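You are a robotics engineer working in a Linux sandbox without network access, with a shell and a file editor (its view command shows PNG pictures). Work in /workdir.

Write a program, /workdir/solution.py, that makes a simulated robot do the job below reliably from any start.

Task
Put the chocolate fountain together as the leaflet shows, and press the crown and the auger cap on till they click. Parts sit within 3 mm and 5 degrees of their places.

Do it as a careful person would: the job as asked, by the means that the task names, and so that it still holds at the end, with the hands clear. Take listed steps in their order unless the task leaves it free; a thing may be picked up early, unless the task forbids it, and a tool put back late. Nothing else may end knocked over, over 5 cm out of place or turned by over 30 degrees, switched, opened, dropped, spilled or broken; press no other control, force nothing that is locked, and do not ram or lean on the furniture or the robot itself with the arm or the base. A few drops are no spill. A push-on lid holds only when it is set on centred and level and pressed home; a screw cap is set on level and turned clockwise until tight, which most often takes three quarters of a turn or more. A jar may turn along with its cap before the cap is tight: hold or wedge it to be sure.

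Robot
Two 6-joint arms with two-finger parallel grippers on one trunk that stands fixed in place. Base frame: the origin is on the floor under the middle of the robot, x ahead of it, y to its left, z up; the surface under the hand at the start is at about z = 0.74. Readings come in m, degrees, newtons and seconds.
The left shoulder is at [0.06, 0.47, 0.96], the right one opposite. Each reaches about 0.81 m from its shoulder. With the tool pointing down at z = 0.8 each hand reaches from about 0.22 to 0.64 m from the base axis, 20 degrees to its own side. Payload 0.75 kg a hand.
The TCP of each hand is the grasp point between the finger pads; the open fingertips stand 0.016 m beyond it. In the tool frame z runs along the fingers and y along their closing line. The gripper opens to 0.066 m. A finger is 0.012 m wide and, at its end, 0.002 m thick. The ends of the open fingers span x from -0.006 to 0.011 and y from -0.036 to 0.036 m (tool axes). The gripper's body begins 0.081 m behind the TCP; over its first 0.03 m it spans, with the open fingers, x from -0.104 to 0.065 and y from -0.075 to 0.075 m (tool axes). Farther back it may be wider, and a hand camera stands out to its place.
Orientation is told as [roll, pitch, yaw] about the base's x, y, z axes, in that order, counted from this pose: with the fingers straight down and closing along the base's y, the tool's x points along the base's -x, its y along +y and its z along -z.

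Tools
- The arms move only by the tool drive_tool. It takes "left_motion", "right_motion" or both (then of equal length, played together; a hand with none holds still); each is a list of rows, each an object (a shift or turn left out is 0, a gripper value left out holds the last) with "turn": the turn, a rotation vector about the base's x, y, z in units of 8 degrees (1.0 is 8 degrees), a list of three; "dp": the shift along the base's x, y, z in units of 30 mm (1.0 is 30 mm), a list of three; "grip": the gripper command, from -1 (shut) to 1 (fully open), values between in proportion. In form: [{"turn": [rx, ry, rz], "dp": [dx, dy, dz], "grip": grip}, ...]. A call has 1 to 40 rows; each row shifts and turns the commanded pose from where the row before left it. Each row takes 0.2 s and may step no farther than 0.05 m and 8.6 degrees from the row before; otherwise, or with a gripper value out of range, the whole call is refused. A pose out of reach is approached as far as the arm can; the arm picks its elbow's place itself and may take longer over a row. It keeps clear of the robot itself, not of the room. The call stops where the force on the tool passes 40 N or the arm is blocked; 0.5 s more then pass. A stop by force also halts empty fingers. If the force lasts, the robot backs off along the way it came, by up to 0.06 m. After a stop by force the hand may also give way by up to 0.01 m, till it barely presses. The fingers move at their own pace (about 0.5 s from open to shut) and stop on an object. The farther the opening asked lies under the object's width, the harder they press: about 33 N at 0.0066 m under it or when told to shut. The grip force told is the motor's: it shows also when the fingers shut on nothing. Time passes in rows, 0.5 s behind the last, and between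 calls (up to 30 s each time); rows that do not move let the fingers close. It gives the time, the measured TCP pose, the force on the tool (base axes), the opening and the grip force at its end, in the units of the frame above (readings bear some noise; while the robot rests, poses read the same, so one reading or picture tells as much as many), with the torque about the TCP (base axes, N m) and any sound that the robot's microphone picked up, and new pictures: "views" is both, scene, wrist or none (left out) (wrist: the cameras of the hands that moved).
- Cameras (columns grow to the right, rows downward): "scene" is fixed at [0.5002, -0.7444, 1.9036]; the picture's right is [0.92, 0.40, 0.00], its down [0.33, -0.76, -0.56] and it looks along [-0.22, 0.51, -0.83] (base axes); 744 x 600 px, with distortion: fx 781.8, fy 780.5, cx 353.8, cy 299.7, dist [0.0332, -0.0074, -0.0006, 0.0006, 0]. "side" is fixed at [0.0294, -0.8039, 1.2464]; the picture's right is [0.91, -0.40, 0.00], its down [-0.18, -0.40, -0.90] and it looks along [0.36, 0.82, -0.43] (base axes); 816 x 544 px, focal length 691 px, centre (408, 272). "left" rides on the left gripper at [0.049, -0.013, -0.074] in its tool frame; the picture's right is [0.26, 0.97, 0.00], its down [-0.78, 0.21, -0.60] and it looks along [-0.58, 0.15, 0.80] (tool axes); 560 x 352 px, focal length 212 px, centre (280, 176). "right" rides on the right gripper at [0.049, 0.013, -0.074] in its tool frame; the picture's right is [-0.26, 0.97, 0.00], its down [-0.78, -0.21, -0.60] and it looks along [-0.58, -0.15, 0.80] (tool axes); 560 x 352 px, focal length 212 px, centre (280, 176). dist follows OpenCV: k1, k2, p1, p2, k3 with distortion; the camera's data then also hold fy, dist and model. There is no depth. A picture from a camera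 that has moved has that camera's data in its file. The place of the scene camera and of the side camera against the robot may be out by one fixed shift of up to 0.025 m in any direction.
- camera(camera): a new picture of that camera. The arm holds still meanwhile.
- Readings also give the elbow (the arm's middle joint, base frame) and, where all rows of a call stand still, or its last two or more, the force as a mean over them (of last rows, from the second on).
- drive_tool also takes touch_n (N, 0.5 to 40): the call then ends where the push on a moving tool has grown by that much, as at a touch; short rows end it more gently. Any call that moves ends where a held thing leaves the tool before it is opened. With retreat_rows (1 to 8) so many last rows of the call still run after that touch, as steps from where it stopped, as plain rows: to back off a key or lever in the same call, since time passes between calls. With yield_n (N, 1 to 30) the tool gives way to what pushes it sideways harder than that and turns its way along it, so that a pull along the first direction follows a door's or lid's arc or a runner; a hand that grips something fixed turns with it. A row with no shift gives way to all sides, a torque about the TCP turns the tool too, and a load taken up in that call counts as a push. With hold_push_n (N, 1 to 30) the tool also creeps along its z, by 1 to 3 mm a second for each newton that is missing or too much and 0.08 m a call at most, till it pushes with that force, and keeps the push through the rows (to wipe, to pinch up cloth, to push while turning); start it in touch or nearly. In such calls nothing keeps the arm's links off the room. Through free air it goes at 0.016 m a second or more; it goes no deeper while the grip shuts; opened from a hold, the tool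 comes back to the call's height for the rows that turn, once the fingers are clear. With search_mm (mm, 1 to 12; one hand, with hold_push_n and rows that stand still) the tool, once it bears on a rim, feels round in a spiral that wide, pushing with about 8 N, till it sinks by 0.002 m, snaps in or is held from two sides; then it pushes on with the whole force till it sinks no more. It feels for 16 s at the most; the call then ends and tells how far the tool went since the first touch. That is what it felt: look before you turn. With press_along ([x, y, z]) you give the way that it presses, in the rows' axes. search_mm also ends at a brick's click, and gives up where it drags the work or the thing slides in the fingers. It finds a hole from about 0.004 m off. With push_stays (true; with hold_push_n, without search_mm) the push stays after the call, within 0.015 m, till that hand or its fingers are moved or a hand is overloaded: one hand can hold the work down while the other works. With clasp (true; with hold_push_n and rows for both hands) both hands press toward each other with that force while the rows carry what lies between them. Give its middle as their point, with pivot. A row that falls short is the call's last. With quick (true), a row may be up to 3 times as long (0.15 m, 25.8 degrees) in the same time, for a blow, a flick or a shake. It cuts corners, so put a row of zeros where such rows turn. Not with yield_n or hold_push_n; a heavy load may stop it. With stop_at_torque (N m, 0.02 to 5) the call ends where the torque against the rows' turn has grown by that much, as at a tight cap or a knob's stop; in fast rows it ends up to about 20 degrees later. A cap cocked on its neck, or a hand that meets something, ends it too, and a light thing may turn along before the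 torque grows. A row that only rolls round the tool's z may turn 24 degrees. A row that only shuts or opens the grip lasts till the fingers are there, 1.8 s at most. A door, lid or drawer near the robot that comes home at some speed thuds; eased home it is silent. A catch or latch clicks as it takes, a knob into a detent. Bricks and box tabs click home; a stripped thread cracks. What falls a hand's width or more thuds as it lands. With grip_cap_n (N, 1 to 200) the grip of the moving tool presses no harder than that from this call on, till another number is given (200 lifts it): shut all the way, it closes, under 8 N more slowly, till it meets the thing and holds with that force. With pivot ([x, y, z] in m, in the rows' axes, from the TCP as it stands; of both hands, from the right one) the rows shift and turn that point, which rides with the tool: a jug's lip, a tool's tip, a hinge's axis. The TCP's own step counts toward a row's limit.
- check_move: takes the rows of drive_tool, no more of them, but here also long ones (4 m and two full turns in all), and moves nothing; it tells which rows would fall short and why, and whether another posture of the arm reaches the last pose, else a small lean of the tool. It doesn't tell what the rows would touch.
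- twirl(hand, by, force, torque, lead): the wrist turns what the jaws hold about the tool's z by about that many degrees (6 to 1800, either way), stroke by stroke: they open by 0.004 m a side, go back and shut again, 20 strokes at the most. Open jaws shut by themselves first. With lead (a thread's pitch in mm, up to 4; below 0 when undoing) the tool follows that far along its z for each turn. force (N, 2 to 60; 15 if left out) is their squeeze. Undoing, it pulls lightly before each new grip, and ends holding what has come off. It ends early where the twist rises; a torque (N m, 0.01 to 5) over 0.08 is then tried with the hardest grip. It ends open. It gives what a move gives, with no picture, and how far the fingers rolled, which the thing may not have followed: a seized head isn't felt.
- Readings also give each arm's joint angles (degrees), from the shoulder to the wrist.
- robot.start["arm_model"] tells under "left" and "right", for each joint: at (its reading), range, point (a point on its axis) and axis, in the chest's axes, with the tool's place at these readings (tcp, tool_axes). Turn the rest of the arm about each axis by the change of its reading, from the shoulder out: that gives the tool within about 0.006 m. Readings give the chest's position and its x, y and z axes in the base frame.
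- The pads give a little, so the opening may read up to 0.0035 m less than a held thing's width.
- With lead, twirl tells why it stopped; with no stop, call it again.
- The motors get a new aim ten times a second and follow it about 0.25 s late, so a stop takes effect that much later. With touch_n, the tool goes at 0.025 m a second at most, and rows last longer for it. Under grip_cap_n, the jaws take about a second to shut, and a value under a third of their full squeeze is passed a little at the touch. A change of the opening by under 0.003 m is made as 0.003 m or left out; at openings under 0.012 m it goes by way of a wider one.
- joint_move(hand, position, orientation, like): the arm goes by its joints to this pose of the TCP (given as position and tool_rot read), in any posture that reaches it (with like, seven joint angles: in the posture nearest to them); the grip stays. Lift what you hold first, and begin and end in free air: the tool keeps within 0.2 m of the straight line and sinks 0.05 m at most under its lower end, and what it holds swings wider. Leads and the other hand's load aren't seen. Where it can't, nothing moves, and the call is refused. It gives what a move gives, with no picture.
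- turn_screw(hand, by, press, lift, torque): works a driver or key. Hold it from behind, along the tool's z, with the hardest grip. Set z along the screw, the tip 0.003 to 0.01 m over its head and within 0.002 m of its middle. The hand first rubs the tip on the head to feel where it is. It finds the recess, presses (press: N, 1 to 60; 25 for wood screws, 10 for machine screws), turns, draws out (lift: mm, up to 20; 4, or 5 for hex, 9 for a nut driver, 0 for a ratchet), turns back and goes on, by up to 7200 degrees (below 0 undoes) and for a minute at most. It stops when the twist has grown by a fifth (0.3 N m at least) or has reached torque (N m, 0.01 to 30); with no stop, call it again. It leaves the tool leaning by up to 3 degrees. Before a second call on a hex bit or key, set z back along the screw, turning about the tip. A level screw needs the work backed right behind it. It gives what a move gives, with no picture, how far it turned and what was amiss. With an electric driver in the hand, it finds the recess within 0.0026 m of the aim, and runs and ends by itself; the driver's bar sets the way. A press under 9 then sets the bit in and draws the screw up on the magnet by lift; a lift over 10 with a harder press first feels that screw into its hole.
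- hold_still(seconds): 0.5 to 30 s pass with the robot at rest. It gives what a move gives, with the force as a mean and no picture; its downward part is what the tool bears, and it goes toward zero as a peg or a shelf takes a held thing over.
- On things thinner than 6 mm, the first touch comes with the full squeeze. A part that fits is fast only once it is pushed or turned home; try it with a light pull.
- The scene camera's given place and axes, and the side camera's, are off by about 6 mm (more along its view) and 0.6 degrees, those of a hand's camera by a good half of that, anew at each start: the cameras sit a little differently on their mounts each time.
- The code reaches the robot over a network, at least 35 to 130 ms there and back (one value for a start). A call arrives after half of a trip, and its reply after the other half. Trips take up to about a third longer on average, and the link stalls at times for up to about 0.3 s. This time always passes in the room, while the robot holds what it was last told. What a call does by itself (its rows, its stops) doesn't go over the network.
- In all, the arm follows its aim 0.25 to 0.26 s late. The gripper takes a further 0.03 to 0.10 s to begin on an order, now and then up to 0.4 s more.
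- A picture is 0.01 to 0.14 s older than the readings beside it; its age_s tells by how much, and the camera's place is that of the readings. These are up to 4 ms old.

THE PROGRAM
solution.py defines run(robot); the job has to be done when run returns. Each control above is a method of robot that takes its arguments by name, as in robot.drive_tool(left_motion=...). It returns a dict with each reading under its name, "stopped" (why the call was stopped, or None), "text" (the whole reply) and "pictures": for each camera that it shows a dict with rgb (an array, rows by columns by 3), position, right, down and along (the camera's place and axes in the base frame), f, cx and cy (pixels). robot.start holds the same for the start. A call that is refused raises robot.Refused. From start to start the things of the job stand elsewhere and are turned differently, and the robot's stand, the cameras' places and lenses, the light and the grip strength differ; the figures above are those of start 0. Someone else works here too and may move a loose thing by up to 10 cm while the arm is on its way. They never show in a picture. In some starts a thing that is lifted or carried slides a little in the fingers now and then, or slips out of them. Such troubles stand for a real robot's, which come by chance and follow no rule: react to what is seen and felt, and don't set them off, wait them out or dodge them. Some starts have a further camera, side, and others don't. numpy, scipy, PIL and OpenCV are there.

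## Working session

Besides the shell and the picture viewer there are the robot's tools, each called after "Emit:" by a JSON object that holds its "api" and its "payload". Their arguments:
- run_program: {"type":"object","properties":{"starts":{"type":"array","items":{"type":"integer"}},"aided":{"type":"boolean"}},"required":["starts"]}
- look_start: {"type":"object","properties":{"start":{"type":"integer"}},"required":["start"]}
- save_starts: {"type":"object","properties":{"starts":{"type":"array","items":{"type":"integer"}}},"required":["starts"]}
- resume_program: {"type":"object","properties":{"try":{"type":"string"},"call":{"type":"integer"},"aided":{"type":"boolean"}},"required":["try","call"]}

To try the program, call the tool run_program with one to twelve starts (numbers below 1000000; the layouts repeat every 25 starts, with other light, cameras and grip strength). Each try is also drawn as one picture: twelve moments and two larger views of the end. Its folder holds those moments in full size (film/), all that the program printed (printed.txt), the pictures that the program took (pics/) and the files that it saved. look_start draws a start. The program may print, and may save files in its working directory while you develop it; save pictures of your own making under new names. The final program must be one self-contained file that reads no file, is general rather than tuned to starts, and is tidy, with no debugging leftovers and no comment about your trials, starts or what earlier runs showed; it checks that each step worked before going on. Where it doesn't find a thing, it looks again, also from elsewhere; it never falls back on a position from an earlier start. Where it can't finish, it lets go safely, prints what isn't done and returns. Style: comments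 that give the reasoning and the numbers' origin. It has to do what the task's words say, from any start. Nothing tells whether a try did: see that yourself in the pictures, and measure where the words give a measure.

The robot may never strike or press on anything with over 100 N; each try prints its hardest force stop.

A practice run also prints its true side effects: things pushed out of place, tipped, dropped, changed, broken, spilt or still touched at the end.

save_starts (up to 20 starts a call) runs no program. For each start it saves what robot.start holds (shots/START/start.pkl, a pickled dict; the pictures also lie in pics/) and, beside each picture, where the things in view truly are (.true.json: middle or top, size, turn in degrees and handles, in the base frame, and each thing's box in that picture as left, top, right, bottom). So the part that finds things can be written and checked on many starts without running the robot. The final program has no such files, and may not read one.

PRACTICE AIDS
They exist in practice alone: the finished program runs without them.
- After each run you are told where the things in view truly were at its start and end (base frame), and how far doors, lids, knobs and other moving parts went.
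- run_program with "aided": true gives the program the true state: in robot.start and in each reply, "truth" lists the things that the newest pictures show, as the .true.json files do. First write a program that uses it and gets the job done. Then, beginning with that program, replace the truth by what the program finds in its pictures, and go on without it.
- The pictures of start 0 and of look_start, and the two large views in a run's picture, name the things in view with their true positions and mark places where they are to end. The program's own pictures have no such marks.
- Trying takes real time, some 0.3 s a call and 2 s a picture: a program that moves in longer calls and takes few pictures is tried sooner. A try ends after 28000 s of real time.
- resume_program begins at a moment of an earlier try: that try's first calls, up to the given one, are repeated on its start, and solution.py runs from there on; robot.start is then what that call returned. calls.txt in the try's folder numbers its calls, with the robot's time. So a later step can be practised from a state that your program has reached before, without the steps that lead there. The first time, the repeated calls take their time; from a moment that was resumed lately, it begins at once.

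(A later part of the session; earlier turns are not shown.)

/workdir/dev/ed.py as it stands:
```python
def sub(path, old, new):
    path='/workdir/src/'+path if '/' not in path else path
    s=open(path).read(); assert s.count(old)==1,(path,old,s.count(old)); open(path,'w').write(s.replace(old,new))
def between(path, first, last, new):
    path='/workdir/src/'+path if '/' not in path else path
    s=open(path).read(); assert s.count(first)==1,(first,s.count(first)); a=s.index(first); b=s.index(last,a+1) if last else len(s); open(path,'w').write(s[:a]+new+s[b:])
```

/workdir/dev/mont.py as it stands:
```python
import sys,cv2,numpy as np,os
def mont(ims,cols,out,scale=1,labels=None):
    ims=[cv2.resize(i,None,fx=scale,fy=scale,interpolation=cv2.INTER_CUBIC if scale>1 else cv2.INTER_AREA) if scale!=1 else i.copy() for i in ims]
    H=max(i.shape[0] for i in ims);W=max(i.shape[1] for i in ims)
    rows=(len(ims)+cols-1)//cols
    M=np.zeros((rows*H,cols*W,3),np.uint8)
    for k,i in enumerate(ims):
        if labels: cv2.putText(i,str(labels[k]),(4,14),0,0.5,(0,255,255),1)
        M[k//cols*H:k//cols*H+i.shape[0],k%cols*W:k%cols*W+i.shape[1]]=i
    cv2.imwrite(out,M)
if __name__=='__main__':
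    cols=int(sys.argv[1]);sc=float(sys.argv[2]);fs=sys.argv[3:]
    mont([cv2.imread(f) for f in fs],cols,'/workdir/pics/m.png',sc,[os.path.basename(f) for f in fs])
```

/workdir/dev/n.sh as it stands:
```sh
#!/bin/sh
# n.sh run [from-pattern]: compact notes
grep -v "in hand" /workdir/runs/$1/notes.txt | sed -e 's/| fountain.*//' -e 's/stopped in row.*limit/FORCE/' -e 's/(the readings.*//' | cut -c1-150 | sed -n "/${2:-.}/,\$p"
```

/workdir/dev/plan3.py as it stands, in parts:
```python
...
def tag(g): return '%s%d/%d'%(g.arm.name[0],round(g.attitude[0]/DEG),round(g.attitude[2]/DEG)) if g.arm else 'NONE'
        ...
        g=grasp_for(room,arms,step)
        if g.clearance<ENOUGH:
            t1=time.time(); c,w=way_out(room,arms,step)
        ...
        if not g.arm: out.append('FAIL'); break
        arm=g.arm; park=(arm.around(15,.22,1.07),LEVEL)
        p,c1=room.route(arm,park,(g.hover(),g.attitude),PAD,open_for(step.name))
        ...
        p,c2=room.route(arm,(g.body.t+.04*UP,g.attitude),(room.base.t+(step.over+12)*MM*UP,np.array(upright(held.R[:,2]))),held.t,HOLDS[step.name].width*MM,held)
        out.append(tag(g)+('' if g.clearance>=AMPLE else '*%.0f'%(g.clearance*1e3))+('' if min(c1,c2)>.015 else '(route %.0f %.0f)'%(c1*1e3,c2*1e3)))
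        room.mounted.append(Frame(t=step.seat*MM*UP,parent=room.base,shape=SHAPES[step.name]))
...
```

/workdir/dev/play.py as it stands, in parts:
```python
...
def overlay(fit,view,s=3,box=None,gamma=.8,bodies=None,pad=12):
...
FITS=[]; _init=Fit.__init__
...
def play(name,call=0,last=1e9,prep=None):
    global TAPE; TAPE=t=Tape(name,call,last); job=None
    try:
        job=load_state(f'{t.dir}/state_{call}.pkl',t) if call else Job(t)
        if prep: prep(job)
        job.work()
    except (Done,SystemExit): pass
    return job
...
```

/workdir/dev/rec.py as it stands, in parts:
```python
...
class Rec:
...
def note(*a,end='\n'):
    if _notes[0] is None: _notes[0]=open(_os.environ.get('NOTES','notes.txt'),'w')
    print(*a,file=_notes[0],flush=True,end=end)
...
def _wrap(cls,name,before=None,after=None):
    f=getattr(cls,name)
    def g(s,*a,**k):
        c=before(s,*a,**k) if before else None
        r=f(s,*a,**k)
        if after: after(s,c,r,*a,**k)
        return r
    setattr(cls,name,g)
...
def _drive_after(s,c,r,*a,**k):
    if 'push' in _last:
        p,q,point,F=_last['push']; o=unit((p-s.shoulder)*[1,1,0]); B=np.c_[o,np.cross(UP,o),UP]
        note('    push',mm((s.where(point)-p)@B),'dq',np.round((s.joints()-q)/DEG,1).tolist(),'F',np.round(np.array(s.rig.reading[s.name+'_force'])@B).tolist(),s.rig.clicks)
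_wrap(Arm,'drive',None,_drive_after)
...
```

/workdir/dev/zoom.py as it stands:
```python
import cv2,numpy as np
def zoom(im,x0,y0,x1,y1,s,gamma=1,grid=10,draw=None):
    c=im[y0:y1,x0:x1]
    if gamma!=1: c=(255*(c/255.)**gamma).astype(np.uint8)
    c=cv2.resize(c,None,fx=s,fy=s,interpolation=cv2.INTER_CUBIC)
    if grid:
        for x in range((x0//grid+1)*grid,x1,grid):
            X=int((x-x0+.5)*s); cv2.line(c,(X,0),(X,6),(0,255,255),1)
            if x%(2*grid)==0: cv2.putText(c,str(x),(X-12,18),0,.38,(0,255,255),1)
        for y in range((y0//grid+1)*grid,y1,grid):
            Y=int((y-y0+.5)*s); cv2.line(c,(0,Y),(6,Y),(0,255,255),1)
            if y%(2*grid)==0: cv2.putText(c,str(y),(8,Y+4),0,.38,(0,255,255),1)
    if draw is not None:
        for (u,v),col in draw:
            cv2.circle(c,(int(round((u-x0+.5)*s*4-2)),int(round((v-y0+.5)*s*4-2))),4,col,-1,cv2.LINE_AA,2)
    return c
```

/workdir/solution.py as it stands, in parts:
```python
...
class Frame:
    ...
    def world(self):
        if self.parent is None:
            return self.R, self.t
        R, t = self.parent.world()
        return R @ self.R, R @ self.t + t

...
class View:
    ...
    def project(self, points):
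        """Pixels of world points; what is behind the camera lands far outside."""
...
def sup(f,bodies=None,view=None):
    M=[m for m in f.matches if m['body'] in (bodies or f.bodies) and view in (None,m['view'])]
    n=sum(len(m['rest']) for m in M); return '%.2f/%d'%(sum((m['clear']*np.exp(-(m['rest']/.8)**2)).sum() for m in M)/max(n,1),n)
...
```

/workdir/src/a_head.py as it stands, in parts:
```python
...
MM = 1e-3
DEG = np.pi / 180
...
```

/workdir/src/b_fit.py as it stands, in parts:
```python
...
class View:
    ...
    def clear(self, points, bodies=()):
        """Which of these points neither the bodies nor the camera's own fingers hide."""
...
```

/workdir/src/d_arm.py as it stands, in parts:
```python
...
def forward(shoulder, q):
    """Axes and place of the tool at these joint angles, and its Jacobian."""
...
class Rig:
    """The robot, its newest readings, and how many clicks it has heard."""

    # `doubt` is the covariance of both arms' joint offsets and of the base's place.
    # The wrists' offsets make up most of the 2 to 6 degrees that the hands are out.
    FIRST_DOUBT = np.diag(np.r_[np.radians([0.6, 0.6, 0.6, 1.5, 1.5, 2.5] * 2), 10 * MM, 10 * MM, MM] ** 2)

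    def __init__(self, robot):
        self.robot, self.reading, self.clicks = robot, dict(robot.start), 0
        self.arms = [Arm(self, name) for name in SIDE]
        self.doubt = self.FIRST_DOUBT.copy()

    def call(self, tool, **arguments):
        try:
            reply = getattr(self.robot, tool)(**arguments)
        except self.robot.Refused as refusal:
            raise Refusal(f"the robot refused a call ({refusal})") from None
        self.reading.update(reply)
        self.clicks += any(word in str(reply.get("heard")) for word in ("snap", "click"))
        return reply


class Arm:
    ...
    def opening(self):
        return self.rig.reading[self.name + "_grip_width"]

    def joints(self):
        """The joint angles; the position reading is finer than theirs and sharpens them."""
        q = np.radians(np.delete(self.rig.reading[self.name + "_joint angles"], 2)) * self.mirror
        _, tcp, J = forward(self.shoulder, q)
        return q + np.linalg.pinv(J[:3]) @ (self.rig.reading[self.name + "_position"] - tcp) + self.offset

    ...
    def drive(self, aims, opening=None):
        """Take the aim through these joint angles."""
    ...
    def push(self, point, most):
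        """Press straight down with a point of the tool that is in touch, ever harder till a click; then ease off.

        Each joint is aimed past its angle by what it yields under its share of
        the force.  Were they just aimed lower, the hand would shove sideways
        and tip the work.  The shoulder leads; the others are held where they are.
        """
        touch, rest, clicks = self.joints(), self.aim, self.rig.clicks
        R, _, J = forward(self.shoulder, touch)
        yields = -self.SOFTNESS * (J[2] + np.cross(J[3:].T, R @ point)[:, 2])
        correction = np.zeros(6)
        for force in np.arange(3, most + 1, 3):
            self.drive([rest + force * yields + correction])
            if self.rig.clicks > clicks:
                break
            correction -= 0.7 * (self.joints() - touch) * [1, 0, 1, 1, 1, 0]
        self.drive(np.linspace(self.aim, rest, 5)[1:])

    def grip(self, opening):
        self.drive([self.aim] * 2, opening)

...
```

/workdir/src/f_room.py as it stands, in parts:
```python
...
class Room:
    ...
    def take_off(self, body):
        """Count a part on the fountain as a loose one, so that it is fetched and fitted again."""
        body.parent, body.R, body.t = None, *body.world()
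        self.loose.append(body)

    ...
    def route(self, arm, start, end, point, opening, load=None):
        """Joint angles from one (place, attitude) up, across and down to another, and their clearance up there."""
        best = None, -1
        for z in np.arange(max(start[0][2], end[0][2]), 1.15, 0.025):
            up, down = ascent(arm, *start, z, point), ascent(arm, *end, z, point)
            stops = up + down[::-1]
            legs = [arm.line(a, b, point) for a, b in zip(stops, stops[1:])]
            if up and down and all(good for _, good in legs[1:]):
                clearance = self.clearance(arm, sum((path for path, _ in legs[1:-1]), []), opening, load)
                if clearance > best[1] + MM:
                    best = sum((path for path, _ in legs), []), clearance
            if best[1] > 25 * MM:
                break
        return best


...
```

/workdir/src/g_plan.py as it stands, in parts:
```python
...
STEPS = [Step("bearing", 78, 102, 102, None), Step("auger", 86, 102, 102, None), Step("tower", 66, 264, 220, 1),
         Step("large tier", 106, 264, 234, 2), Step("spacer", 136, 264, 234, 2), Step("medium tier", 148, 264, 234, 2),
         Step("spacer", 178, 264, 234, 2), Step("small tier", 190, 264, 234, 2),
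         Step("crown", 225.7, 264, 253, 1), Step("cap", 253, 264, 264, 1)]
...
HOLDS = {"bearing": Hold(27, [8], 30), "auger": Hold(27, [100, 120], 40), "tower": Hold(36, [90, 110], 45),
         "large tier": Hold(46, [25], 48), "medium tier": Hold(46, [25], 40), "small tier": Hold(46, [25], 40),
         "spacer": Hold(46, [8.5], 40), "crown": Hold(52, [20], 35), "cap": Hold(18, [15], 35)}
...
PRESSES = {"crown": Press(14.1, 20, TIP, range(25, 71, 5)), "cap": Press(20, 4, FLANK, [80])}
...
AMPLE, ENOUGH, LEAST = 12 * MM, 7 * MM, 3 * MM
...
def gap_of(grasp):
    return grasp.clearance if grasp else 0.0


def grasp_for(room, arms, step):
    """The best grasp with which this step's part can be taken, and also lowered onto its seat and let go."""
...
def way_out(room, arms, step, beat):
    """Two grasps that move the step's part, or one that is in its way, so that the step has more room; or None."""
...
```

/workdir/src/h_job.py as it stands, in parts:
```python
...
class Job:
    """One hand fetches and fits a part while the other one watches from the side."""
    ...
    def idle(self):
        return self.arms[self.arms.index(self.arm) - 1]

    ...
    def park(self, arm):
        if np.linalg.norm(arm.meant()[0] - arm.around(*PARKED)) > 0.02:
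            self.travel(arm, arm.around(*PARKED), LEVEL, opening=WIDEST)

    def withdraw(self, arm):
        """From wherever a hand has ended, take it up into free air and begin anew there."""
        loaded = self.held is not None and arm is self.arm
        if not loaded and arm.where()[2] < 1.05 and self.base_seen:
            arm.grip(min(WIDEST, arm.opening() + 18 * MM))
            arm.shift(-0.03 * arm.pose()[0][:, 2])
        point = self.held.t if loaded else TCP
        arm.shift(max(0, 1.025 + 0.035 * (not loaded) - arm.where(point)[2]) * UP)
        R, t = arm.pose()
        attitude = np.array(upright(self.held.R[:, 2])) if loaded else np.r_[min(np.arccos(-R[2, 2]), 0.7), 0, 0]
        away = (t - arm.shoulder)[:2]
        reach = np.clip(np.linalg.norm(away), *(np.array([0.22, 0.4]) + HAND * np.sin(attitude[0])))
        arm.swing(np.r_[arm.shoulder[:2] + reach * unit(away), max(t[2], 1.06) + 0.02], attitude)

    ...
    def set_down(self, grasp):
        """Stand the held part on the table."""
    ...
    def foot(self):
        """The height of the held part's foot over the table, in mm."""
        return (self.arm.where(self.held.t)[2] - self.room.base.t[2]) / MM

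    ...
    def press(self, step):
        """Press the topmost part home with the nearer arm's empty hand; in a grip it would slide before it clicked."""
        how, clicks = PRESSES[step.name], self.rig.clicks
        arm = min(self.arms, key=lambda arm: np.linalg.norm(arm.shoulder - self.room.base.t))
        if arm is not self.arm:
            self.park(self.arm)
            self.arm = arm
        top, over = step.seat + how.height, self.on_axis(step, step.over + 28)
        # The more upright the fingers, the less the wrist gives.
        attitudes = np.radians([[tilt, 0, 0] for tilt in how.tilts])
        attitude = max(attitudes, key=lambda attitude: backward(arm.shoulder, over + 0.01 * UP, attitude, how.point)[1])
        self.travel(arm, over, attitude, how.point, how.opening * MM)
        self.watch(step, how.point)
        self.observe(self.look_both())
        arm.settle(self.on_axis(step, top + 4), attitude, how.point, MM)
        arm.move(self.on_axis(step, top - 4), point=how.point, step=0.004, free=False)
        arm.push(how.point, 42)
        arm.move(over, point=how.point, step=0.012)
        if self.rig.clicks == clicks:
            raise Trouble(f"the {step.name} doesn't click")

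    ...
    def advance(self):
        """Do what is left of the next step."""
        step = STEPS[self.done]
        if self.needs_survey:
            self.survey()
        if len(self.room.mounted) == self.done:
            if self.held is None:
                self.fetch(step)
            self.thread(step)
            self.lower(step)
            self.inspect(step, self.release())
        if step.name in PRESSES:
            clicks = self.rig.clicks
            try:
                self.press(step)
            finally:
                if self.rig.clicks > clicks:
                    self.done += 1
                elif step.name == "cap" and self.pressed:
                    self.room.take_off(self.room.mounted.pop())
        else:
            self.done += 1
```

```bash
cd /workdir && PYTHONPATH=dev python - <<'E'
from ed import *
between('h_job.py','''        if step.name in PRESSES:
            clicks''',None,'''        if step.name in PRESSES and not self.rig.clicked:
            self.press(step)
        self.done, self.rig.clicked = self.done + 1, False

    def recover(self):
        """After a trouble: note whether the part is still held, and get the hands clear."""
        if self.held and self.arm.opening() < (HOLDS[self.held.name].width - 8) * MM:
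            self.held, self.needs_survey = None, True
        for arm in (self.idle(), self.arm):
            self.withdraw(arm)

    def finish(self):
        """Put back a part that is still held, take the hands away, and say what is left undone."""
        if self.done < len(STEPS):
            with suppress(Trouble):
                self.recover()
                if self.held:
                    self.set_down(self.grasp)
            print("Not done: " + ", ".join(step.name for step in STEPS[self.done:]) + ".")
        for arm in self.arms:
            with suppress(Trouble):
                self.park(arm)

    def work(self):
        troubles = 0
        while self.done < len(STEPS) and troubles < 6:
            try:
                if troubles or not self.base_seen:
                    self.recover()
                self.advance()
                troubles = 0
            except Trouble as trouble:
                print(f"Step {self.done + 1}: {trouble}.")
                troubles += 1
        self.finish()


def run(robot):
    Job(robot).work()
''')
sub('h_job.py','''        how, clicks = PRESSES[step.name], self.rig.clicks
''','''        how = PRESSES[step.name]
''')
sub('h_job.py','''        if self.rig.clicks == clicks:
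''','''        if not self.rig.clicked:
            if step.name == "cap":   # once it has missed its catch, it clicks only when put on anew
                self.room.take_off(self.room.mounted.pop())
''')
sub('h_job.py','''max(t[2], 1.06) + 0.02]''','''max(t[2], 1.08)]''')
sub('f_room.py','''        for z in np.arange(max(start[0][2], end[0][2]), 1.15, 0.025):''','''        lowest = max(start[0][2], end[0][2])
        for z in np.arange(lowest, max(lowest + MM, 1.15), 0.025):''')
sub('d_arm.py','''and how many clicks it has heard.''','''and whether it has heard a click.''')
sub('d_arm.py','''self.robot, self.reading, self.clicks = robot, dict(robot.start), 0''','''self.robot, self.reading, self.clicked = robot, dict(robot.start), False''')
sub('d_arm.py','''self.clicks += any(''','''self.clicked |= any(''')
between('d_arm.py','''        touch, rest, clicks =''','''    def grip(''','''        touch, rest = self.joints(), self.aim
        R, _, J = forward(self.shoulder, touch)
        yields = -self.SOFTNESS * (J[2] + np.cross(J[3:].T, R @ point)[:, 2])
        correction = np.zeros(6)
        with suppress(Trouble):   # at 40 N the robot stops and eases off by itself
            for force in np.arange(3, most + 1, 3):
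                self.drive([rest + force * yields + correction])
                if self.rig.clicked:
                    break
                correction -= 0.7 * (self.joints() - touch) * [1, 0, 1, 1, 1, 0]
            self.drive(np.linspace(self.aim, rest, 5)[1:])

''')
sub('/workdir/dev/rec.py','s.rig.clicks','s.rig.clicked')
s=open('/workdir/dev/rec.py').read()
s+='''
import random as _random
def _dip_before(s,step,*a):
    if step.guide==2: s.LEAN,s.SHORT=_random.choice([3,4.5,6]),_random.choice([1.2,2.2])
_wrap(Job,'dip',_dip_before,lambda s,c,r,step,*a:note('  DIP',step.name,s.arm.name,a,(s.LEAN,s.SHORT) if step.guide==2 else '','%.1f'%(s.foot()-step.mouth)))
'''
open('/workdir/dev/rec.py','w').write(s)
s=open('/workdir/dev/plan3.py').read()
a=s.index("        if g.clearance<ENOUGH:"); b=s.index("        arm=g.arm; park")
s=s[:a]+'''        if gap_of(g)<ENOUGH:
            t1=time.time(); w=way_out(room,arms,step,max(LEAST,gap_of(g)+2*MM))
            out.append('[%s %.0f'%(step.name,gap_of(g)*1e3)+(' move %s %s %s by %s'%(w[0].body.name,tag(w[0]),tag(w[1]),((w[1].body.t-w[0].body.t)[:2]*1e3).round()) if w else '')+' %.0fs]'%(time.time()-t1))
            if w: w[0].body.t=w[1].body.t; g=grasp_for(room,arms,step)
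        if not g: out.append('FAIL'); break
'''+s[b:]
s=s.replace("out.append(tag(g)+","out.append(tag(g)+('!' if g.awkward-abs(g.attitude[0]/DEG-HOLDS[step.name].tilt)-.3*abs(g.attitude[2]/DEG)>25 else '')+")
open('/workdir/dev/plan3.py','w').write(s)
E
sh dev/build.sh; cd dev; (python plan3.py 0 1 2 3 4 5 6 7 8 9 10 11 12 > /tmp/p1.txt 2>&1 &  python plan3.py 13 14 15 16 17 18 19 20 21 22 23 24 > /tmp/p2.txt 2>&1; wait); cat /tmp/p1.txt /tmp/p2.txt
```

```text
0 [bearing 0 move auger l40/30 l40/30 by [-109.  -67.] 2s] l40/30! r40/0 l25/0 r43/0 r35/0 r30/0 l40/-45 l40/0 r35/-45 r35/0 5s
1 r35/0 l40/0 r45/0 r43/0 r35/0 r40/0 l40/30 l40/0 r40/0 r35/0 2s
2 l35/30 l35/0 l45/0 r43/0 r35/45 r40/45 r45/30*10 l35/0 r35/0 r35/0 3s
3 l35/45 l40/30 l40/45 r43/0 l40/0 r40/0 r35/0 l40/0 r35/0 r30/0 2s
4 [bearing 0 move tower l50/0 l50/0 by [-212. -296.] 14s] l40/30!*9 l40/15 l45/0 r48/0 l40/0 r40/0 r40/-30 l40/0 r35/30 r35/0 17s
5 [bearing 0 move auger l40/0 l40/0 by [-73. -54.] 2s] l35/15 l40/0 l55/0 r48/0 l45/-45 r25/75 r15/120 r40/0 r35/0 l45/-45(route 60 13) 5s
6 r5/120 l40/15 l45/0 r48/0 l40/0 r30/0 r25/0 l40/0 r35/0 r25/-15*8 3s
7 l30/0 l40/30 l45/0 r48/0 l35/0 r40/0 r40/30 l40/0 r35/0 l35/-45 2s
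8 r30/-15 l35/0 l40/0 r48/0 l40/0 r40/0 l40/0 l40/0 r40/0 r35/0 2s
9 r25/30*10 r40/0 l45/0 r48/0 l40/0 r30/0 r35/60 l40/0 r35/0 r10/-90*10 3s
10 l30/15 l35/0 l45/0 r48/0 r40/30 r40/0 l20/0 l40/0 r35/0 l35/0 2s
11 l35/0 l40/60 l45/0 r48/0 r40/0 r45/0 l45/0 l40/0 r40/0 l40/0 2s
12 r30/45 l40/15 l45/0 r43/0 l40/0 r40/0 r40/30 l40/0 r35/-30 l35/-30 2s
13 l30/-75 r45/0 l45/0 r43/0 [spacer 0 move spacer l0/-105 l0/0 by [ 39. 136.] 1s] l40/-30 r40/45 r15/135 l40/0 r35/0 r35/45 4s
14 l30/45 l40/30 l25/0 r43/0 l40/0 r40/0 r40/0 l40/0 r35/-30 r35/0 2s
15 r30/45 r40/0 r55/0 r48/0 r40/0 r30/0 r35/-15 r65/0! r35/0 r35/0 2s
16 l30/30 l40/0 l45/0 r48/0 l40/0 r45/0 l40/-30 l40/0 r40/0 l35/15 2s
17 r30/30 l45/0 l45/30 r43/0 l35/-45 r35/75 r40/45 l35/-60 r35/0 r35/15 2s
18 l30/15 l40/0 l50/0 r43/0 r40/0 r40/0 l45/-30*11 l45/0 r40/0 r40/0 2s
19 [bearing 0 move tower l50/0 l50/0 by [63. 38.] 12s] l45/30!*11 r40/0 l45/30 r48/0 l35/0 r40/60 r40/0 l40/0 r35/0 r15/105 15s
20 l10/-105 l45/0 l35/30 r43/0 l40/0 r35/60 r40/45 l35/0 r35/-45 r15/45*7(route 60 13) 4s
21 r30/0 l40/0 l50/0 r48/0 l40/0 r45/0 r40/0 l40/0 r45/0 l35/30 2s
22 l30/15 r40/0 l55/0 r43/0 l40/0 r40/0 r40/0 l40/30 r40/0 l40/30 2s
23 l45/0! l40/15 l45/0 r48/0 l40/0 r40/0 l40/-30 l40/0 r35/-30 r35/0 2s
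24 l30/30 l40/30 l40/45 r48/0 r35/0 r25/75 l40/45 l40/0 r35/0 l35/-30 3s
```

Emit:
{"api": "run_program", "payload": {"starts": [0,2,3,8], "aided": true}}

```text
start 0: the program ran to its end; ended at 814 s after 545 calls; force stops 0; side effects: none; picture: runs/022_start0/film.png
truly, at the start (base frame, m): fountain base middle [0.361, 0.009, 0.791], turned -85.0 degrees; auger bearing middle [0.425, 0.183, 0.744], turned -55.0 degrees; fountain auger middle [0.359, 0.187, 0.829], turned -58.0 degrees; fountain tower middle [0.26, 0.336, 0.824], turned -78.0 degrees; large tier middle [0.405, -0.159, 0.755], turned -95.0 degrees; tier spacer middle [0.275, 0.191, 0.746], turned -179.0 degrees; medium tier middle [0.299, -0.335, 0.755], turned 154.0 degrees; tier spacer middle [0.301, -0.122, 0.746], turned -16.0 degrees; small tier middle [0.367, 0.342, 0.755], turned -112.0 degrees; fountain crown middle [0.426, -0.359, 0.751], turned 56.0 degrees; auger cap middle [0.405, -0.273, 0.75], turned -161.0 degrees; leaflet middle [0.576, 0.215, 0.873], turned 90.0 degrees; leaflet middle [0.584, -0.21, 0.873], turned -90.0 degrees
truly, at the end (base frame, m): fountain base middle [0.361, 0.009, 0.791], turned -85.0 degrees; fountain auger middle [0.361, 0.009, 0.915], turned -92.0 degrees; fountain tower middle [0.362, 0.009, 0.89], turned -103.0 degrees; large tier middle [0.361, 0.009, 0.861], turned -82.0 degrees; tier spacer middle [0.361, 0.01, 0.924], turned -131.0 degrees; medium tier middle [0.361, 0.01, 0.903], turned -178.0 degrees; tier spacer middle [0.361, 0.01, 0.882], turned -15.0 degrees; small tier middle [0.361, 0.009, 0.945], turned -147.0 degrees; fountain crown middle [0.362, 0.009, 0.975], turned 142.0 degrees; auger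 cap middle [0.361, 0.009, 1.002], turned -145.0 degrees; carousel post middle [0.464, -0.501, 0.819], turned -90.0 degrees; carousel spindle middle [0.464, -0.57, 0.832], turned -90.0 degrees; carousel candle middle [0.516, -0.501, 0.778], turned -90.0 degrees; carousel post middle [0.464, -0.639, 0.819], turned -90.0 degrees; carousel candle middle [0.516, -0.547, 0.778], turned -90.0 degrees; parts block middle [0.49, -0.57, 0.75], turned 90.0 degrees
Step 10: the cap is not where it was.

start 2: the program ran to its end; ended at 852 s after 587 calls; force stops 0; side effects: none; picture: runs/022_start2/film.png
truly, at the start (base frame, m): fountain base middle [0.385, 0.0, 0.791], turned -90.0 degrees; auger bearing middle [0.43, 0.258, 0.744], turned 86.0 degrees; fountain auger middle [0.388, 0.139, 0.829], turned -92.0 degrees; fountain tower middle [0.357, 0.376, 0.824], turned 171.0 degrees; large tier middle [0.409, -0.182, 0.755], turned -87.0 degrees; tier spacer middle [0.259, -0.042, 0.746], turned -67.0 degrees; medium tier middle [0.264, -0.263, 0.755], turned -112.0 degrees; tier spacer middle [0.253, -0.14, 0.746], turned -48.0 degrees; small tier middle [0.303, 0.203, 0.755], turned 14.0 degrees; fountain crown middle [0.432, -0.315, 0.751], turned 41.0 degrees; auger cap middle [0.331, -0.413, 0.75], turned 176.0 degrees; leaflet middle [0.595, -0.22, 0.873], turned -90.0 degrees; carousel post middle [0.464, -0.501, 0.819], turned -90.0 degrees; leaflet middle [0.576, 0.215, 0.873], turned 90.0 degrees; carousel spindle middle [0.464, -0.57, 0.832], turned -90.0 degrees; carousel candle middle [0.516, -0.501, 0.778], turned -90.0 degrees
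truly, at the end (base frame, m): fountain base middle [0.385, 0.0, 0.791], turned -90.0 degrees; fountain auger middle [0.385, -0.001, 0.915], turned -104.0 degrees; fountain tower middle [0.386, 0.0, 0.89], turned 133.0 degrees; large tier middle [0.386, 0.0, 0.861], turned -69.0 degrees; medium tier middle [0.385, 0.0, 0.903], turned -147.0 degrees; tier spacer middle [0.386, 0.0, 0.924], turned -98.0 degrees; small tier middle [0.386, -0.001, 0.945], turned 7.0 degrees; fountain crown middle [0.386, 0.0, 0.975], turned 81.0 degrees; auger cap middle [0.385, -0.001, 1.002], turned -149.0 degrees; carousel post middle [0.464, -0.501, 0.819], turned -90.0 degrees; carousel spindle middle [0.464, -0.57, 0.832], turned -90.0 degrees; carousel candle middle [0.516, -0.501, 0.778], turned -90.0 degrees; carousel post middle [0.464, -0.639, 0.819], turned -90.0 degrees; carousel candle middle [0.516, -0.547, 0.778], turned -90.0 degrees; parts block middle [0.49, -0.57, 0.75], turned 90.0 degrees; carousel candle middle [0.516, -0.593, 0.778], turned -90.0 degrees
Step 1: the bearing is not where it was.
Step 4: the right arm was stopped (stopped in row 1 (right hand): the held thing left the tool; the commanded pose is now the measured one).
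Step 4: the left arm was stopped (stopped in row 1 (right hand): the held thing left the tool; the commanded pose is now the measured one).
Step 4: the right arm was stopped (stopped in row 4 (right hand): the held thing left the tool; the commanded pose is now the measured one).

start 3: the program ran to its end; ended at 761 s after 510 calls; force stops 0; side effects: none; picture: runs/022_start3/film.png
truly, at the start (base frame, m): fountain base middle [0.435, 0.0, 0.791], turned -90.0 degrees; auger bearing middle [0.478, 0.26, 0.744], turned -87.0 degrees; fountain auger middle [0.493, 0.135, 0.829], turned -78.0 degrees; fountain tower middle [0.305, 0.316, 0.824], turned 138.0 degrees; large tier middle [0.451, -0.173, 0.755], turned -82.0 degrees; tier spacer middle [0.456, 0.342, 0.746], turned 97.0 degrees; medium tier middle [0.313, -0.224, 0.755], turned -69.0 degrees; tier spacer middle [0.31, -0.122, 0.746], turned 108.0 degrees; small tier middle [0.372, 0.153, 0.755], turned -1.0 degrees; fountain crown middle [0.454, -0.346, 0.751], turned -66.0 degrees; auger cap middle [0.285, 0.055, 0.75], turned -86.0 degrees; leaflet middle [0.638, -0.238, 0.873], turned -89.0 degrees
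truly, at the end (base frame, m): fountain base middle [0.435, 0.0, 0.791], turned -90.0 degrees; auger bearing middle [0.435, -0.001, 0.822], turned -164.0 degrees; fountain auger middle [0.435, 0.0, 0.915], turned -108.0 degrees; fountain tower middle [0.436, 0.0, 0.89], turned 72.0 degrees; large tier middle [0.436, 0.0, 0.861], turned -71.0 degrees; tier spacer middle [0.435, 0.0, 0.882], turned 60.0 degrees; medium tier middle [0.435, 0.0, 0.903], turned -62.0 degrees; tier spacer middle [0.436, 0.001, 0.924], turned 97.0 degrees; small tier middle [0.436, 0.0, 0.945], turned 0.0 degrees; fountain crown middle [0.436, 0.0, 0.975], turned -30.0 degrees; auger cap middle [0.435, 0.0, 1.002], turned -110.0 degrees; carousel post middle [0.514, -0.501, 0.819], turned -90.0 degrees; carousel spindle middle [0.514, -0.57, 0.832], turned -90.0 degrees; carousel post middle [0.514, -0.639, 0.819], turned -90.0 degrees; carousel candle middle [0.566, -0.501, 0.778], turned -90.0 degrees; carousel candle middle [0.566, -0.547, 0.778], turned -90.0 degrees

start 8: the program ran to its end; ended at 1406 s after 1326 calls; force stops 0; side effects: none; picture: runs/022_start8/film.png
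truly, at the start (base frame, m): fountain base middle [0.435, 0.05, 0.791], turned -90.0 degrees; auger bearing middle [0.308, 0.082, 0.744], turned 163.0 degrees; fountain auger middle [0.414, 0.169, 0.829], turned -68.0 degrees; fountain tower middle [0.348, 0.42, 0.824], turned -10.0 degrees; large tier middle [0.459, -0.118, 0.755], turned -82.0 degrees; tier spacer middle [0.441, 0.288, 0.746], turned -103.0 degrees; medium tier middle [0.33, -0.23, 0.755], turned -90.0 degrees; tier spacer middle [0.3, -0.137, 0.746], turned 72.0 degrees; small tier middle [0.431, 0.415, 0.755], turned -4.0 degrees; fountain crown middle [0.493, -0.292, 0.751], turned 153.0 degrees; auger cap middle [0.336, -0.325, 0.75], turned 85.0 degrees; leaflet middle [0.626, 0.265, 0.873], turned 90.0 degrees; leaflet middle [0.655, -0.172, 0.873], turned -86.0 degrees; carousel post middle [0.514, -0.451, 0.819], turned -90.0 degrees
truly, at the end (base frame, m): fountain base middle [0.435, 0.05, 0.791], turned -90.0 degrees; auger bearing middle [0.436, 0.05, 0.822], turned 167.0 degrees; fountain auger middle [0.435, 0.049, 0.915], turned -63.0 degrees; fountain tower middle [0.435, 0.049, 0.89], turned -94.0 degrees; large tier middle [0.435, 0.05, 0.861], turned -67.0 degrees; tier spacer middle [0.435, 0.05, 0.924], turned -120.0 degrees; medium tier middle [0.435, 0.05, 0.903], turned -78.0 degrees; tier spacer middle [0.435, 0.049, 0.882], turned 94.0 degrees; small tier middle [0.435, 0.048, 0.945], turned -45.0 degrees; fountain crown middle [0.435, 0.049, 0.975], turned -176.0 degrees; auger cap middle [0.435, 0.049, 1.002], turned 111.0 degrees; carousel post middle [0.514, -0.451, 0.819], turned -90.0 degrees; carousel spindle middle [0.514, -0.52, 0.832], turned -90.0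 degrees; carousel post middle [0.514, -0.589, 0.819], turned -90.0 degrees; carousel candle middle [0.566, -0.451, 0.778], turned -90.0 degrees; carousel candle middle [0.566, -0.497, 0.778], turned -90.0 degrees
Step 5: the spacer doesn't go on.
Step 5: the spacer doesn't go on.
Step 5: the spacer doesn't go on.
Step 5: the spacer doesn't go on.
Step 7: the spacer doesn't go on.
Step 7: the spacer doesn't go on.
Step 7: the spacer doesn't go on.
```

```bash
cd /workdir && ls runs | tail -4
```

```text
022_start0
022_start2
022_start3
022_start8
```

```bash
cd /workdir && cat > dev/stat.py <<'E'
import sys,glob,re,collections
dirs=sorted(d for a in sys.argv[1:] for d in glob.glob(f'/workdir/runs/{a}*'))
ring=collections.defaultdict(lambda:[0,0])
for d in dirs:
    out=[];cur=None;L=open(d+'/notes.txt').read().split('\n');tr=[]
    for l in L:
        if l.startswith('== '):
            nm=re.sub(r'.*t=\d+ ','',l)
            if not cur or cur[0]!=nm: cur=[nm,0,0,'']; out.append(cur)
        if 'DIP' in l:
            cur[1]+=1; cur[3]=re.search(r' (left|right) ',l).group(1)[0]
            m=re.search(r'\) (\([\d., ]+\)) (-?[\d.]+)',l)
            if m: k=(m.group(1)); ring[k][0]+=float(m.group(2))<-2.5; ring[k][1]+=1
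        if 'TROUBLE' in l: cur and cur.__setitem__(2,cur[2]+1)
    snaps=[re.search(r'F \[.*, (-?[\d.]+)\]',L[i+1]) for i,l in enumerate(L) if 'snap' in l]
    print(d.split('/')[-1],' '.join(f'{c[0][:3]}{c[3]}:{c[1]}'+'!'*c[2] for c in out),'snaps',[s and s.group(1) for s in snaps])
print({k:tuple(v) for k,v in sorted(ring.items())})
E
python dev/stat.py 022; sh dev/n.sh 022_start2 | grep -n -B12 -A12 "TROUBLE" | cut -c1-170 | head -150
```

```text
022_start0 beal:1 augr:1 towl:1 larr:4 spar:1 medr:3 spal:3 smal:1 cror:1 capr:1! snaps ['26.0', '28.0']
022_start2 beal:1! augl:1 towl:1 larr:4!!! spar:1 medr:1 spar:1 smal:2 cror:1 capr:1 snaps ['29.0', '12.0']
022_start3 beal:2 augl:1 towl:1 larr:4 spal:1 medr:3 spar:4 smal:1 cror:1 capr:1 snaps ['28.0', '23.0']
022_start8 bear:1 augl:1 towl:1 larr:3 spal:42!!!! medr:1 spal:33!!! smal:1 cror:1 capr:1 snaps ['17.0', '27.0']
{'(3, 1.2)': (3, 16), '(3, 2.2)': (2, 13), '(4.5, 1.2)': (1, 16), '(4.5, 2.2)': (7, 26), '(6, 1.2)': (2, 17), '(6, 2.2)': (5, 26)}
1--- recover [call 0]
2-== [call 5] t=6 bearing
3-  locate True 14 views 0.79/7788 base [384.8, -0.2, 740.2] [('sma', 0.86), ('bea', 0.86), ('tow', 0.85), ('med', 0.84), ('lar', 0.8), ('spa', 0.77), (
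4-  pick bearing left 8.0 [35.0, 0.0, 30.0] room 20.0 at [429.1, 258.4, 740.0]
5:  TROUBLE the bearing is not where it was 0.15/60
6--- recover [call 39]
7-== [call 46] t=71 bearing
8-  locate True 14 views 0.79/7753 base [384.5, -0.1, 740.2] [('bea', 0.86), ('sma', 0.84), ('med', 0.84), ('tow', 0.83), ('lar', 0.81), ('spa', 0.74), 
9-  pick bearing left 8.0 [30.0, 0.0, 0.0] room 14.6 at [414.2, 202.6, 740.0]
10-  hover moved [0.6, 1.8, -0.2] 0.76/82
11-    settle z 8 x9 [0.6, 1.1, 0.1]
12-  see  [-2.1, -0.7, 112.3] [-0.4, -0.5] true [-2.0, -1.0, 112.0] tilt 1 0.77/93 0.70/23 
13-    settle z 107 x1 [0.1, 1.0, -1.7]
14-  see  [0.3, 1.1, 105.4] [0.3, 0.3] true [0.0, 1.0, 105.0] tilt 1 0.79/93 0.61/23 
15-    settle z 106 x2 [-0.3, -0.2, -0.1]
16-    down z 95 [-0.5, 0.1, 0.5] F [0.9, -1.2, 3.0]
17-  DIP bearing left (0, 0.0)  -6.5
--
54-    down z 105 [-0.1, -0.0, -0.4] F [1.6, -1.6, 2.3]
55-    down z 93 [-1.8, -0.4, 0.7] F [0.2, -0.9, 1.8]
56-    down z 82 [-1.8, 0.0, 0.3] F [1.1, -1.2, 1.2]
57-    down z 70 [0.3, 0.1, -0.2] F [1.4, -0.5, 1.4]
58-    down z 61 [2.5, -2.1, 6.1] F [0.1, 0.6, 6.6]
59-  released
60-  see  [0.6, -0.4, 66.5] [-0.0, -0.0] true [1.0, 0.0, 66.0] tilt 0 0.89/162 0.78/150 
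61-== [call 181] t=261 large tier
62-  pick large tier right 25.0 [43.0, 0.0, 0.0] room 36.2 at [408.4, -182.5, 740.0]
63-  hover moved [-1.3, 0.9, -0.1] 0.72/254
64-    settle z 25 x2 [-0.1, 1.3, -0.2]
65-  !! drive_tool stopped in row 1 (right hand): the held thing left the tool; the commanded pose is now the measured one None
66:  TROUBLE the right arm was stopped (stopped in row 1 (right hand): the held thing left the tool; the commanded pose is now the measured one) 0.60/304
67--- recover [call 195]
68-  !! drive_tool stopped in row 1 (right hand): the held thing left the tool; the commanded pose is now the measured one None
69:  TROUBLE the left arm was stopped (stopped in row 1 (right hand): the held thing left the tool; the commanded pose is now the measured one) 0.60/304
70--- recover [call 196]
71-== [call 210] t=299 large tier
72-  locate True 14 views 0.80/6504 base [385.0, 0.2, 740.1] [('sma', 0.87), ('med', 0.81), ('lar', 0.79), ('spa', 0.73), ('spa', 0.72), ('cap', 0.72), (
73-  pick large tier right 25.0 [43.0, 0.0, 0.0] room 34.4 at [413.4, -184.7, 740.0]
74-  hover moved [-1.0, 2.2, 0.0] 0.72/259
75-    settle z 25 x1 [1.4, -0.0, -0.2]
76-  !! drive_tool stopped in row 4 (right hand): the held thing left the tool; the commanded pose is now the measured one None
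77:  TROUBLE the right arm was stopped (stopped in row 4 (right hand): the held thing left the tool; the commanded pose is now the measured one) 0.72/259
78--- recover [call 251]
79-== [call 264] t=368 large tier
80-  locate True 14 views 0.80/6505 base [384.9, 0.5, 740.1] [('sma', 0.86), ('med', 0.82), ('lar', 0.77), ('spa', 0.73), ('cap', 0.72), ('spa', 0.71), (
81-  pick large tier right 25.0 [43.0, 0.0, 0.0] room 32.8 at [415.2, -186.6, 740.0]
82-  hover moved [-1.2, 1.8, -0.0] 0.73/256
83-    settle z 25 x2 [-0.4, 0.1, -0.0]
84-  see  [-1.6, 0.4, 271.2] [0.4, 0.1] true [-1.0, 0.0, 271.0] tilt 0 0.71/300 0.80/130 
85-    settle z 269 x1 [0.7, -0.5, -0.6]
86-    settle z 239 x1 [-0.4, 0.4, -0.8]
87-  see  [0.3, 0.5, 238.0] [0.2, -0.2] true [1.0, -1.0, 238.0] tilt 0 0.67/296 0.74/180 
88-    settle z 239 x1 [0.7, -0.1, -0.1]
89-    down z 232 [1.2, 0.1, 2.1] F [0.5, 0.9, 3.2]
```

```bash
cd /workdir && sh dev/n.sh 022_start8 "t=.* spacer" | head -90 | cut -c1-130; grep -n "call" runs/022_start8/notes.txt | head -30
```

```text
== [call 182] t=272 spacer
  pick spacer left 8.5 [40.0, 0.0, 0.0] room 17.6 at [300.8, -135.5, 740.0]
  hover moved [-0.4, 1.5, -0.3] 0.74/191
    settle z 8 x2 [-0.1, -0.1, 0.0]
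  see  [2.8, 2.3, 273.4] [-0.8, -1.0] true [3.0, 2.0, 273.0] tilt 1 0.61/232 0.76/64 
    settle z 269 x1 [-0.4, -0.0, -0.2]
    settle z 239 x1 [0.1, 0.6, -0.7]
  see  [0.3, 0.8, 237.9] [0.4, 0.1] true [1.0, 0.0, 238.0] tilt 1 0.60/217 0.73/62 
    settle z 239 x1 [1.0, 0.3, -0.8]
    down z 232 [0.8, 0.3, 1.5] F [0.5, 0.8, 4.5]
    down z 229 [0.6, -0.9, 5.0] F [-5.2, 4.3, 2.8]
    down z 227 [0.6, -2.0, 6.7] F [-5.2, 5.5, 2.6]
  DIP spacer left (0, 0.0) (6, 2.2) -0.3
  see  [1.0, -0.9, 233.8] [-1.0, 1.0] true [1.0, -3.0, 234.0] tilt 1 0.59/217 0.74/62 
    settle z 239 x1 [0.5, 0.4, 0.6]
    down z 232 [0.5, 0.3, 4.1] F [1.0, 0.4, 5.5]
    down z 229 [1.1, -0.4, 7.5] F [-0.6, 1.5, 9.0]
    down z 227 [1.4, -1.1, 7.1] F [-3.8, 5.9, 2.2]
  DIP spacer left (0, 0.0) (6, 1.2) 0.1
  see  [1.5, -2.2, 233.9] [0.2, -0.2] true [2.0, -4.0, 234.0] tilt 2 0.53/213 0.73/63 
    settle z 239 x1 [-0.2, 0.4, 0.2]
    down z 232 [0.5, -0.5, 3.1] F [0.9, -0.1, 6.5]
    down z 229 [-0.1, -2.5, 7.8] F [-5.3, 6.2, 3.6]
    down z 227 [0.9, -2.8, 8.1] F [-4.8, 7.4, 4.2]
  DIP spacer left (1, 0.0) (4.5, 2.2) 1.1
  see  [2.3, -3.8, 235.4] [-1.3, 1.3] true [3.0, -6.0, 235.0] tilt 1 0.62/212 0.73/63 
    settle z 239 x1 [0.5, -0.4, -0.7]
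    down z 232 [0.4, -0.5, 2.8] F [-1.3, 1.6, 4.7]
    down z 229 [0.8, -1.1, 7.1] F [-3.8, 7.2, 3.8]
    down z 227 [0.1, -2.2, 8.0] F [-4.7, 6.2, 3.8]
  DIP spacer left (0, 0.8) (3, 2.2) 1.0
  see  [1.6, -2.4, 235.3] [-1.1, 1.3] true [2.0, -5.0, 235.0] tilt 1 0.61/213 0.73/63 
    settle z 239 x1 [-0.2, -0.4, 0.4]
    down z 232 [0.3, -1.2, 3.6] F [0.6, 0.1, 4.9]
    down z 229 [0.2, -1.6, 7.8] F [-5.3, 5.9, 5.1]
    down z 227 [0.4, -3.0, 8.8] F [-4.5, 5.9, 3.7]
  DIP spacer left (0, -0.8) (4.5, 2.2) 1.8
  see  [-0.0, -4.3, 235.5] [-1.3, 1.3] true [1.0, -7.0, 235.0] tilt 1 0.59/211 0.72/62 
    settle z 239 x1 [-0.5, 0.9, 0.3]
    down z 232 [0.7, -0.4, 2.8] F [0.1, 0.7, 4.3]
    down z 229 [0.9, -0.5, 7.0] F [-0.9, 3.3, 8.1]
    down z 227 [1.2, -0.6, 8.1] F [-4.8, 5.9, 3.0]
  DIP spacer left (-1, 0.0) (3, 1.2) 1.1
  see  [1.1, -1.5, 235.2] [-1.3, 1.4] true [2.0, -4.0, 235.0] tilt 1 0.60/209 0.77/61 
    settle z 239 x1 [-0.1, 0.2, -0.0]
    down z 232 [-0.1, 0.4, 0.7] F [-0.6, -0.2, 2.7]
    down z 229 [0.8, -1.5, 3.8] F [-4.6, 7.0, 1.1]
    down z 227 [0.0, -2.4, 6.6] F [-4.4, 5.7, 2.3]
  DIP spacer left (0, 0.0) (6, 2.2) -0.4
  see  [0.7, -2.3, 233.9] [-1.1, 1.1] true [2.0, -5.0, 234.0] tilt 1 0.58/209 0.76/61 
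    settle z 239 x1 [-0.1, 0.3, -0.3]
    down z 232 [0.7, -0.8, 4.4] F [0.3, 0.3, 5.1]
    down z 229 [1.6, -0.6, 7.5] F [-3.3, 3.2, 6.9]
    down z 227 [1.4, -1.4, 7.4] F [-4.0, 4.9, 3.0]
  DIP spacer left (2, 0.0) (4.5, 1.2) 0.4
  see  [2.7, -4.8, 234.8] [0.1, -0.1] true [4.0, -7.0, 234.0] tilt 3 0.46/198 0.65/61 
    settle z 239 x1 [0.3, -0.4, 0.7]
    down z 232 [0.5, -0.5, 2.3] F [-0.1, -0.6, 5.3]
    down z 229 [1.0, -0.9, 5.6] F [-0.8, 0.0, 6.5]
    down z 227 [2.3, -1.8, 7.5] F [-4.0, 5.1, 3.8]
  DIP spacer left (-2, 0.0) (4.5, 1.2) 0.5
  TROUBLE the spacer doesn't go on 0.58/547
-- recover [call 250]
== [call 256] t=363 spacer
  see  [0.7, -1.5, 273.6] [2.0, -1.9] true [0.0, -2.0, 275.0] tilt 2 0.68/203 0.43/44 
    settle z 269 x1 [-0.0, 0.5, -0.4]
    settle z 239 x1 [-0.9, -1.0, 0.1]
  see  [-2.9, 0.2, 240.7] [-1.0, -0.5] true [-2.0, -1.0, 240.0] tilt 1 0.61/200 0.70/72 
    settle z 239 x1 [0.2, -0.5, 0.1]
    down z 232 [-0.4, -0.3, 2.2] F [-0.8, 0.3, 5.1]
    down z 229 [0.2, -1.3, 5.9] F [-4.3, 4.1, 5.0]
    down z 227 [0.9, -1.2, 7.6] F [-3.8, 5.1, 2.3]
  DIP spacer left (0, 0.0) (6, 2.2) 0.6
  see  [-0.1, -0.6, 234.5] [-2.1, 0.9] true [2.0, -2.0, 234.0] tilt 2 0.62/198 0.71/71 
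    settle z 239 x1 [0.3, 0.7, 0.1]
    down z 232 [1.2, -0.3, 5.1] F [0.9, 1.0, 6.5]
    down z 229 [1.1, -1.4, 9.7] F [-4.4, 5.7, 7.0]
    down z 227 [1.4, -1.3, 9.2] F [-4.3, 5.4, 5.2]
  DIP spacer left (0, 0.0) (6, 2.2) 2.2
  see  [2.4, -1.8, 236.3] [-2.0, 1.0] true [4.0, -4.0, 236.0] tilt 2 0.63/197 0.72/69 
    settle z 239 x1 [0.3, 0.4, 0.9]
    down z 232 [0.5, -0.6, 4.4] F [0.9, -0.2, 6.6]
    down z 229 [0.4, -0.8, 7.9] F [-1.8, 2.5, 7.8]
    down z 227 [1.0, -1.2, 8.2] F [-3.7, 5.7, 4.0]
  DIP spacer left (1, 0.0) (3, 1.2) 1.2
  see  [2.4, -3.1, 235.7] [-1.1, 0.2] true [4.0, -5.0, 235.0] tilt 0 0.59/197 0.73/70 
    settle z 239 x1 [0.1, -0.3, -0.5]
    down z 232 [0.1, -0.7, 4.1] F [-0.2, -1.3, 5.3]
    down z 229 [0.2, -0.9, 8.2] F [-2.0, 2.0, 8.7]
    down z 227 [-0.1, -2.3, 9.0] F [-5.2, 5.6, 4.3]
1:-- recover [call 0]
2:== [call 6] t=7 bearing
20:== [call 61] t=93 auger
36:== [call 82] t=131 tower
67:== [call 125] t=203 large tier
110:== [call 182] t=272 spacer
183:-- recover [call 250]
184:== [call 256] t=363 spacer
253:-- recover [call 356]
254:== [call 365] t=453 spacer
323:-- recover [call 482]
324:== [call 492] t=555 spacer
393:-- recover [call 605]
394:== [call 615] t=655 spacer
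454:== [call 692] t=722 medium tier
479:== [call 737] t=782 spacer
552:-- recover [call 852]
553:== [call 858] t=903 spacer
622:-- recover [call 987]
623:== [call 996] t=1012 spacer
692:-- recover [call 1102]
693:== [call 1112] t=1109 spacer
746:== [call 1172] t=1164 small tier
767:== [call 1214] t=1223 crown
785:-- press [call 1248]
794:== [call 1260] t=1299 cap
816:-- press [call 1301]
```

```bash
cd /workdir && cp runs/022_start8/solution.py /tmp/sol22.py && cat > /tmp/a.py <<'E'
import sys,os; sys.path.insert(0,'/workdir/dev'); os.environ['SOL']='/tmp/sol22.py'
from play import *
play('022_start8',182,215)
F=[f for f in FITS if isinstance(f,Calibration)][:3]
ims=[];lab=[]
for f in F:
    for v in f.views:
        b=[b for b in f.bodies if getattr(b,'name','')=='spacer']
        ims.append(overlay(f,v,700,bodies=None,box=np.r_[np.maximum(v.project(b[0].world()[1])-([110,100] if v is f.views[0] else [60,55]),0),v.project(b[0].world()[1])+([110,60] if v is f.views[0] else [60,33])].astype(int),gamma=.55)); lab.append(f'{f.call} {sup(f,b,v)} '+' '.join('%.1f'%(f.farther[v,x]*100) for x in f.bodies if (v,x) in f.farther))
mont(ims,2,'/workdir/pics/m.png',1,lab)
E
python /tmp/a.py; grep -A24 "call 182" runs/022_start8/notes.txt | cut -c1-200
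```

```text
== [call 182] t=272 spacer
  pick spacer left 8.5 [40.0, 0.0, 0.0] room 17.6 at [300.8, -135.5, 740.0]
  hover moved [-0.4, 1.5, -0.3] 0.74/191
    settle z 8 x2 [-0.1, -0.1, 0.0]
  in hand [-1.0, 0.6, 0.3] turn [-0.1, -0.9, 0.1] 0.66/231 w 43.1
  in hand [-0.2, 0.4, 0.5] turn [-0.6, 0.1, 0.5] 0.61/232 w 43.1
  see  [2.8, 2.3, 273.4] [-0.8, -1.0] true [3.0, 2.0, 273.0] tilt 1 0.61/232 0.76/64 | fountain 0.73/93 0.66/249 inn [0.1, -0.0, 0.6] [-0.3, 0.1, -0.1]
    settle z 269 x1 [-0.4, -0.0, -0.2]
    settle z 239 x1 [0.1, 0.6, -0.7]
  in hand [0.1, 0.0, 0.1] turn [0.2, 0.1, -0.2] 0.60/219 w 43.1
  see  [0.3, 0.8, 237.9] [0.4, 0.1] true [1.0, 0.0, 238.0] tilt 1 0.60/217 0.73/62 | fountain 0.85/119 0.66/230 inn [-0.1, 0.1, -0.2] [-0.1, 0.1, 0.1]
    settle z 239 x1 [1.0, 0.3, -0.8]
    down z 232 [0.8, 0.3, 1.5] F [0.5, 0.8, 4.5]
    down z 229 [0.6, -0.9, 5.0] F [-5.2, 4.3, 2.8]
    down z 227 [0.6, -2.0, 6.7] F [-5.2, 5.5, 2.6]
  DIP spacer left (0, 0.0) (6, 2.2) -0.3
  in hand [-0.1, -0.0, 0.0] turn [-0.0, 0.4, 0.0] 0.58/216 w 43.1
  see  [1.0, -0.9, 233.8] [-1.0, 1.0] true [1.0, -3.0, 234.0] tilt 1 0.59/217 0.74/62 | fountain 0.67/120 0.55/214 inn [0.2, 0.7, -0.0] [-0.3, 0.1, 0.3]
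    settle z 239 x1 [0.5, 0.4, 0.6]
    down z 232 [0.5, 0.3, 4.1] F [1.0, 0.4, 5.5]
    down z 229 [1.1, -0.4, 7.5] F [-0.6, 1.5, 9.0]
    down z 227 [1.4, -1.1, 7.1] F [-3.8, 5.9, 2.2]
  DIP spacer left (0, 0.0) (6, 1.2) 0.1
  in hand [-0.0, 0.1, -0.3] turn [0.3, 2.0, -0.3] 0.52/211 w 42.8
  see  [1.5, -2.2, 233.9] [0.2, -0.2] true [2.0, -4.0, 234.0] tilt 2 0.53/213 0.73/63 | fountain 0.80/107 0.62/215 inn [-0.2, 0.1, -0.4] [-0.0, -0.1, 0.0]
```

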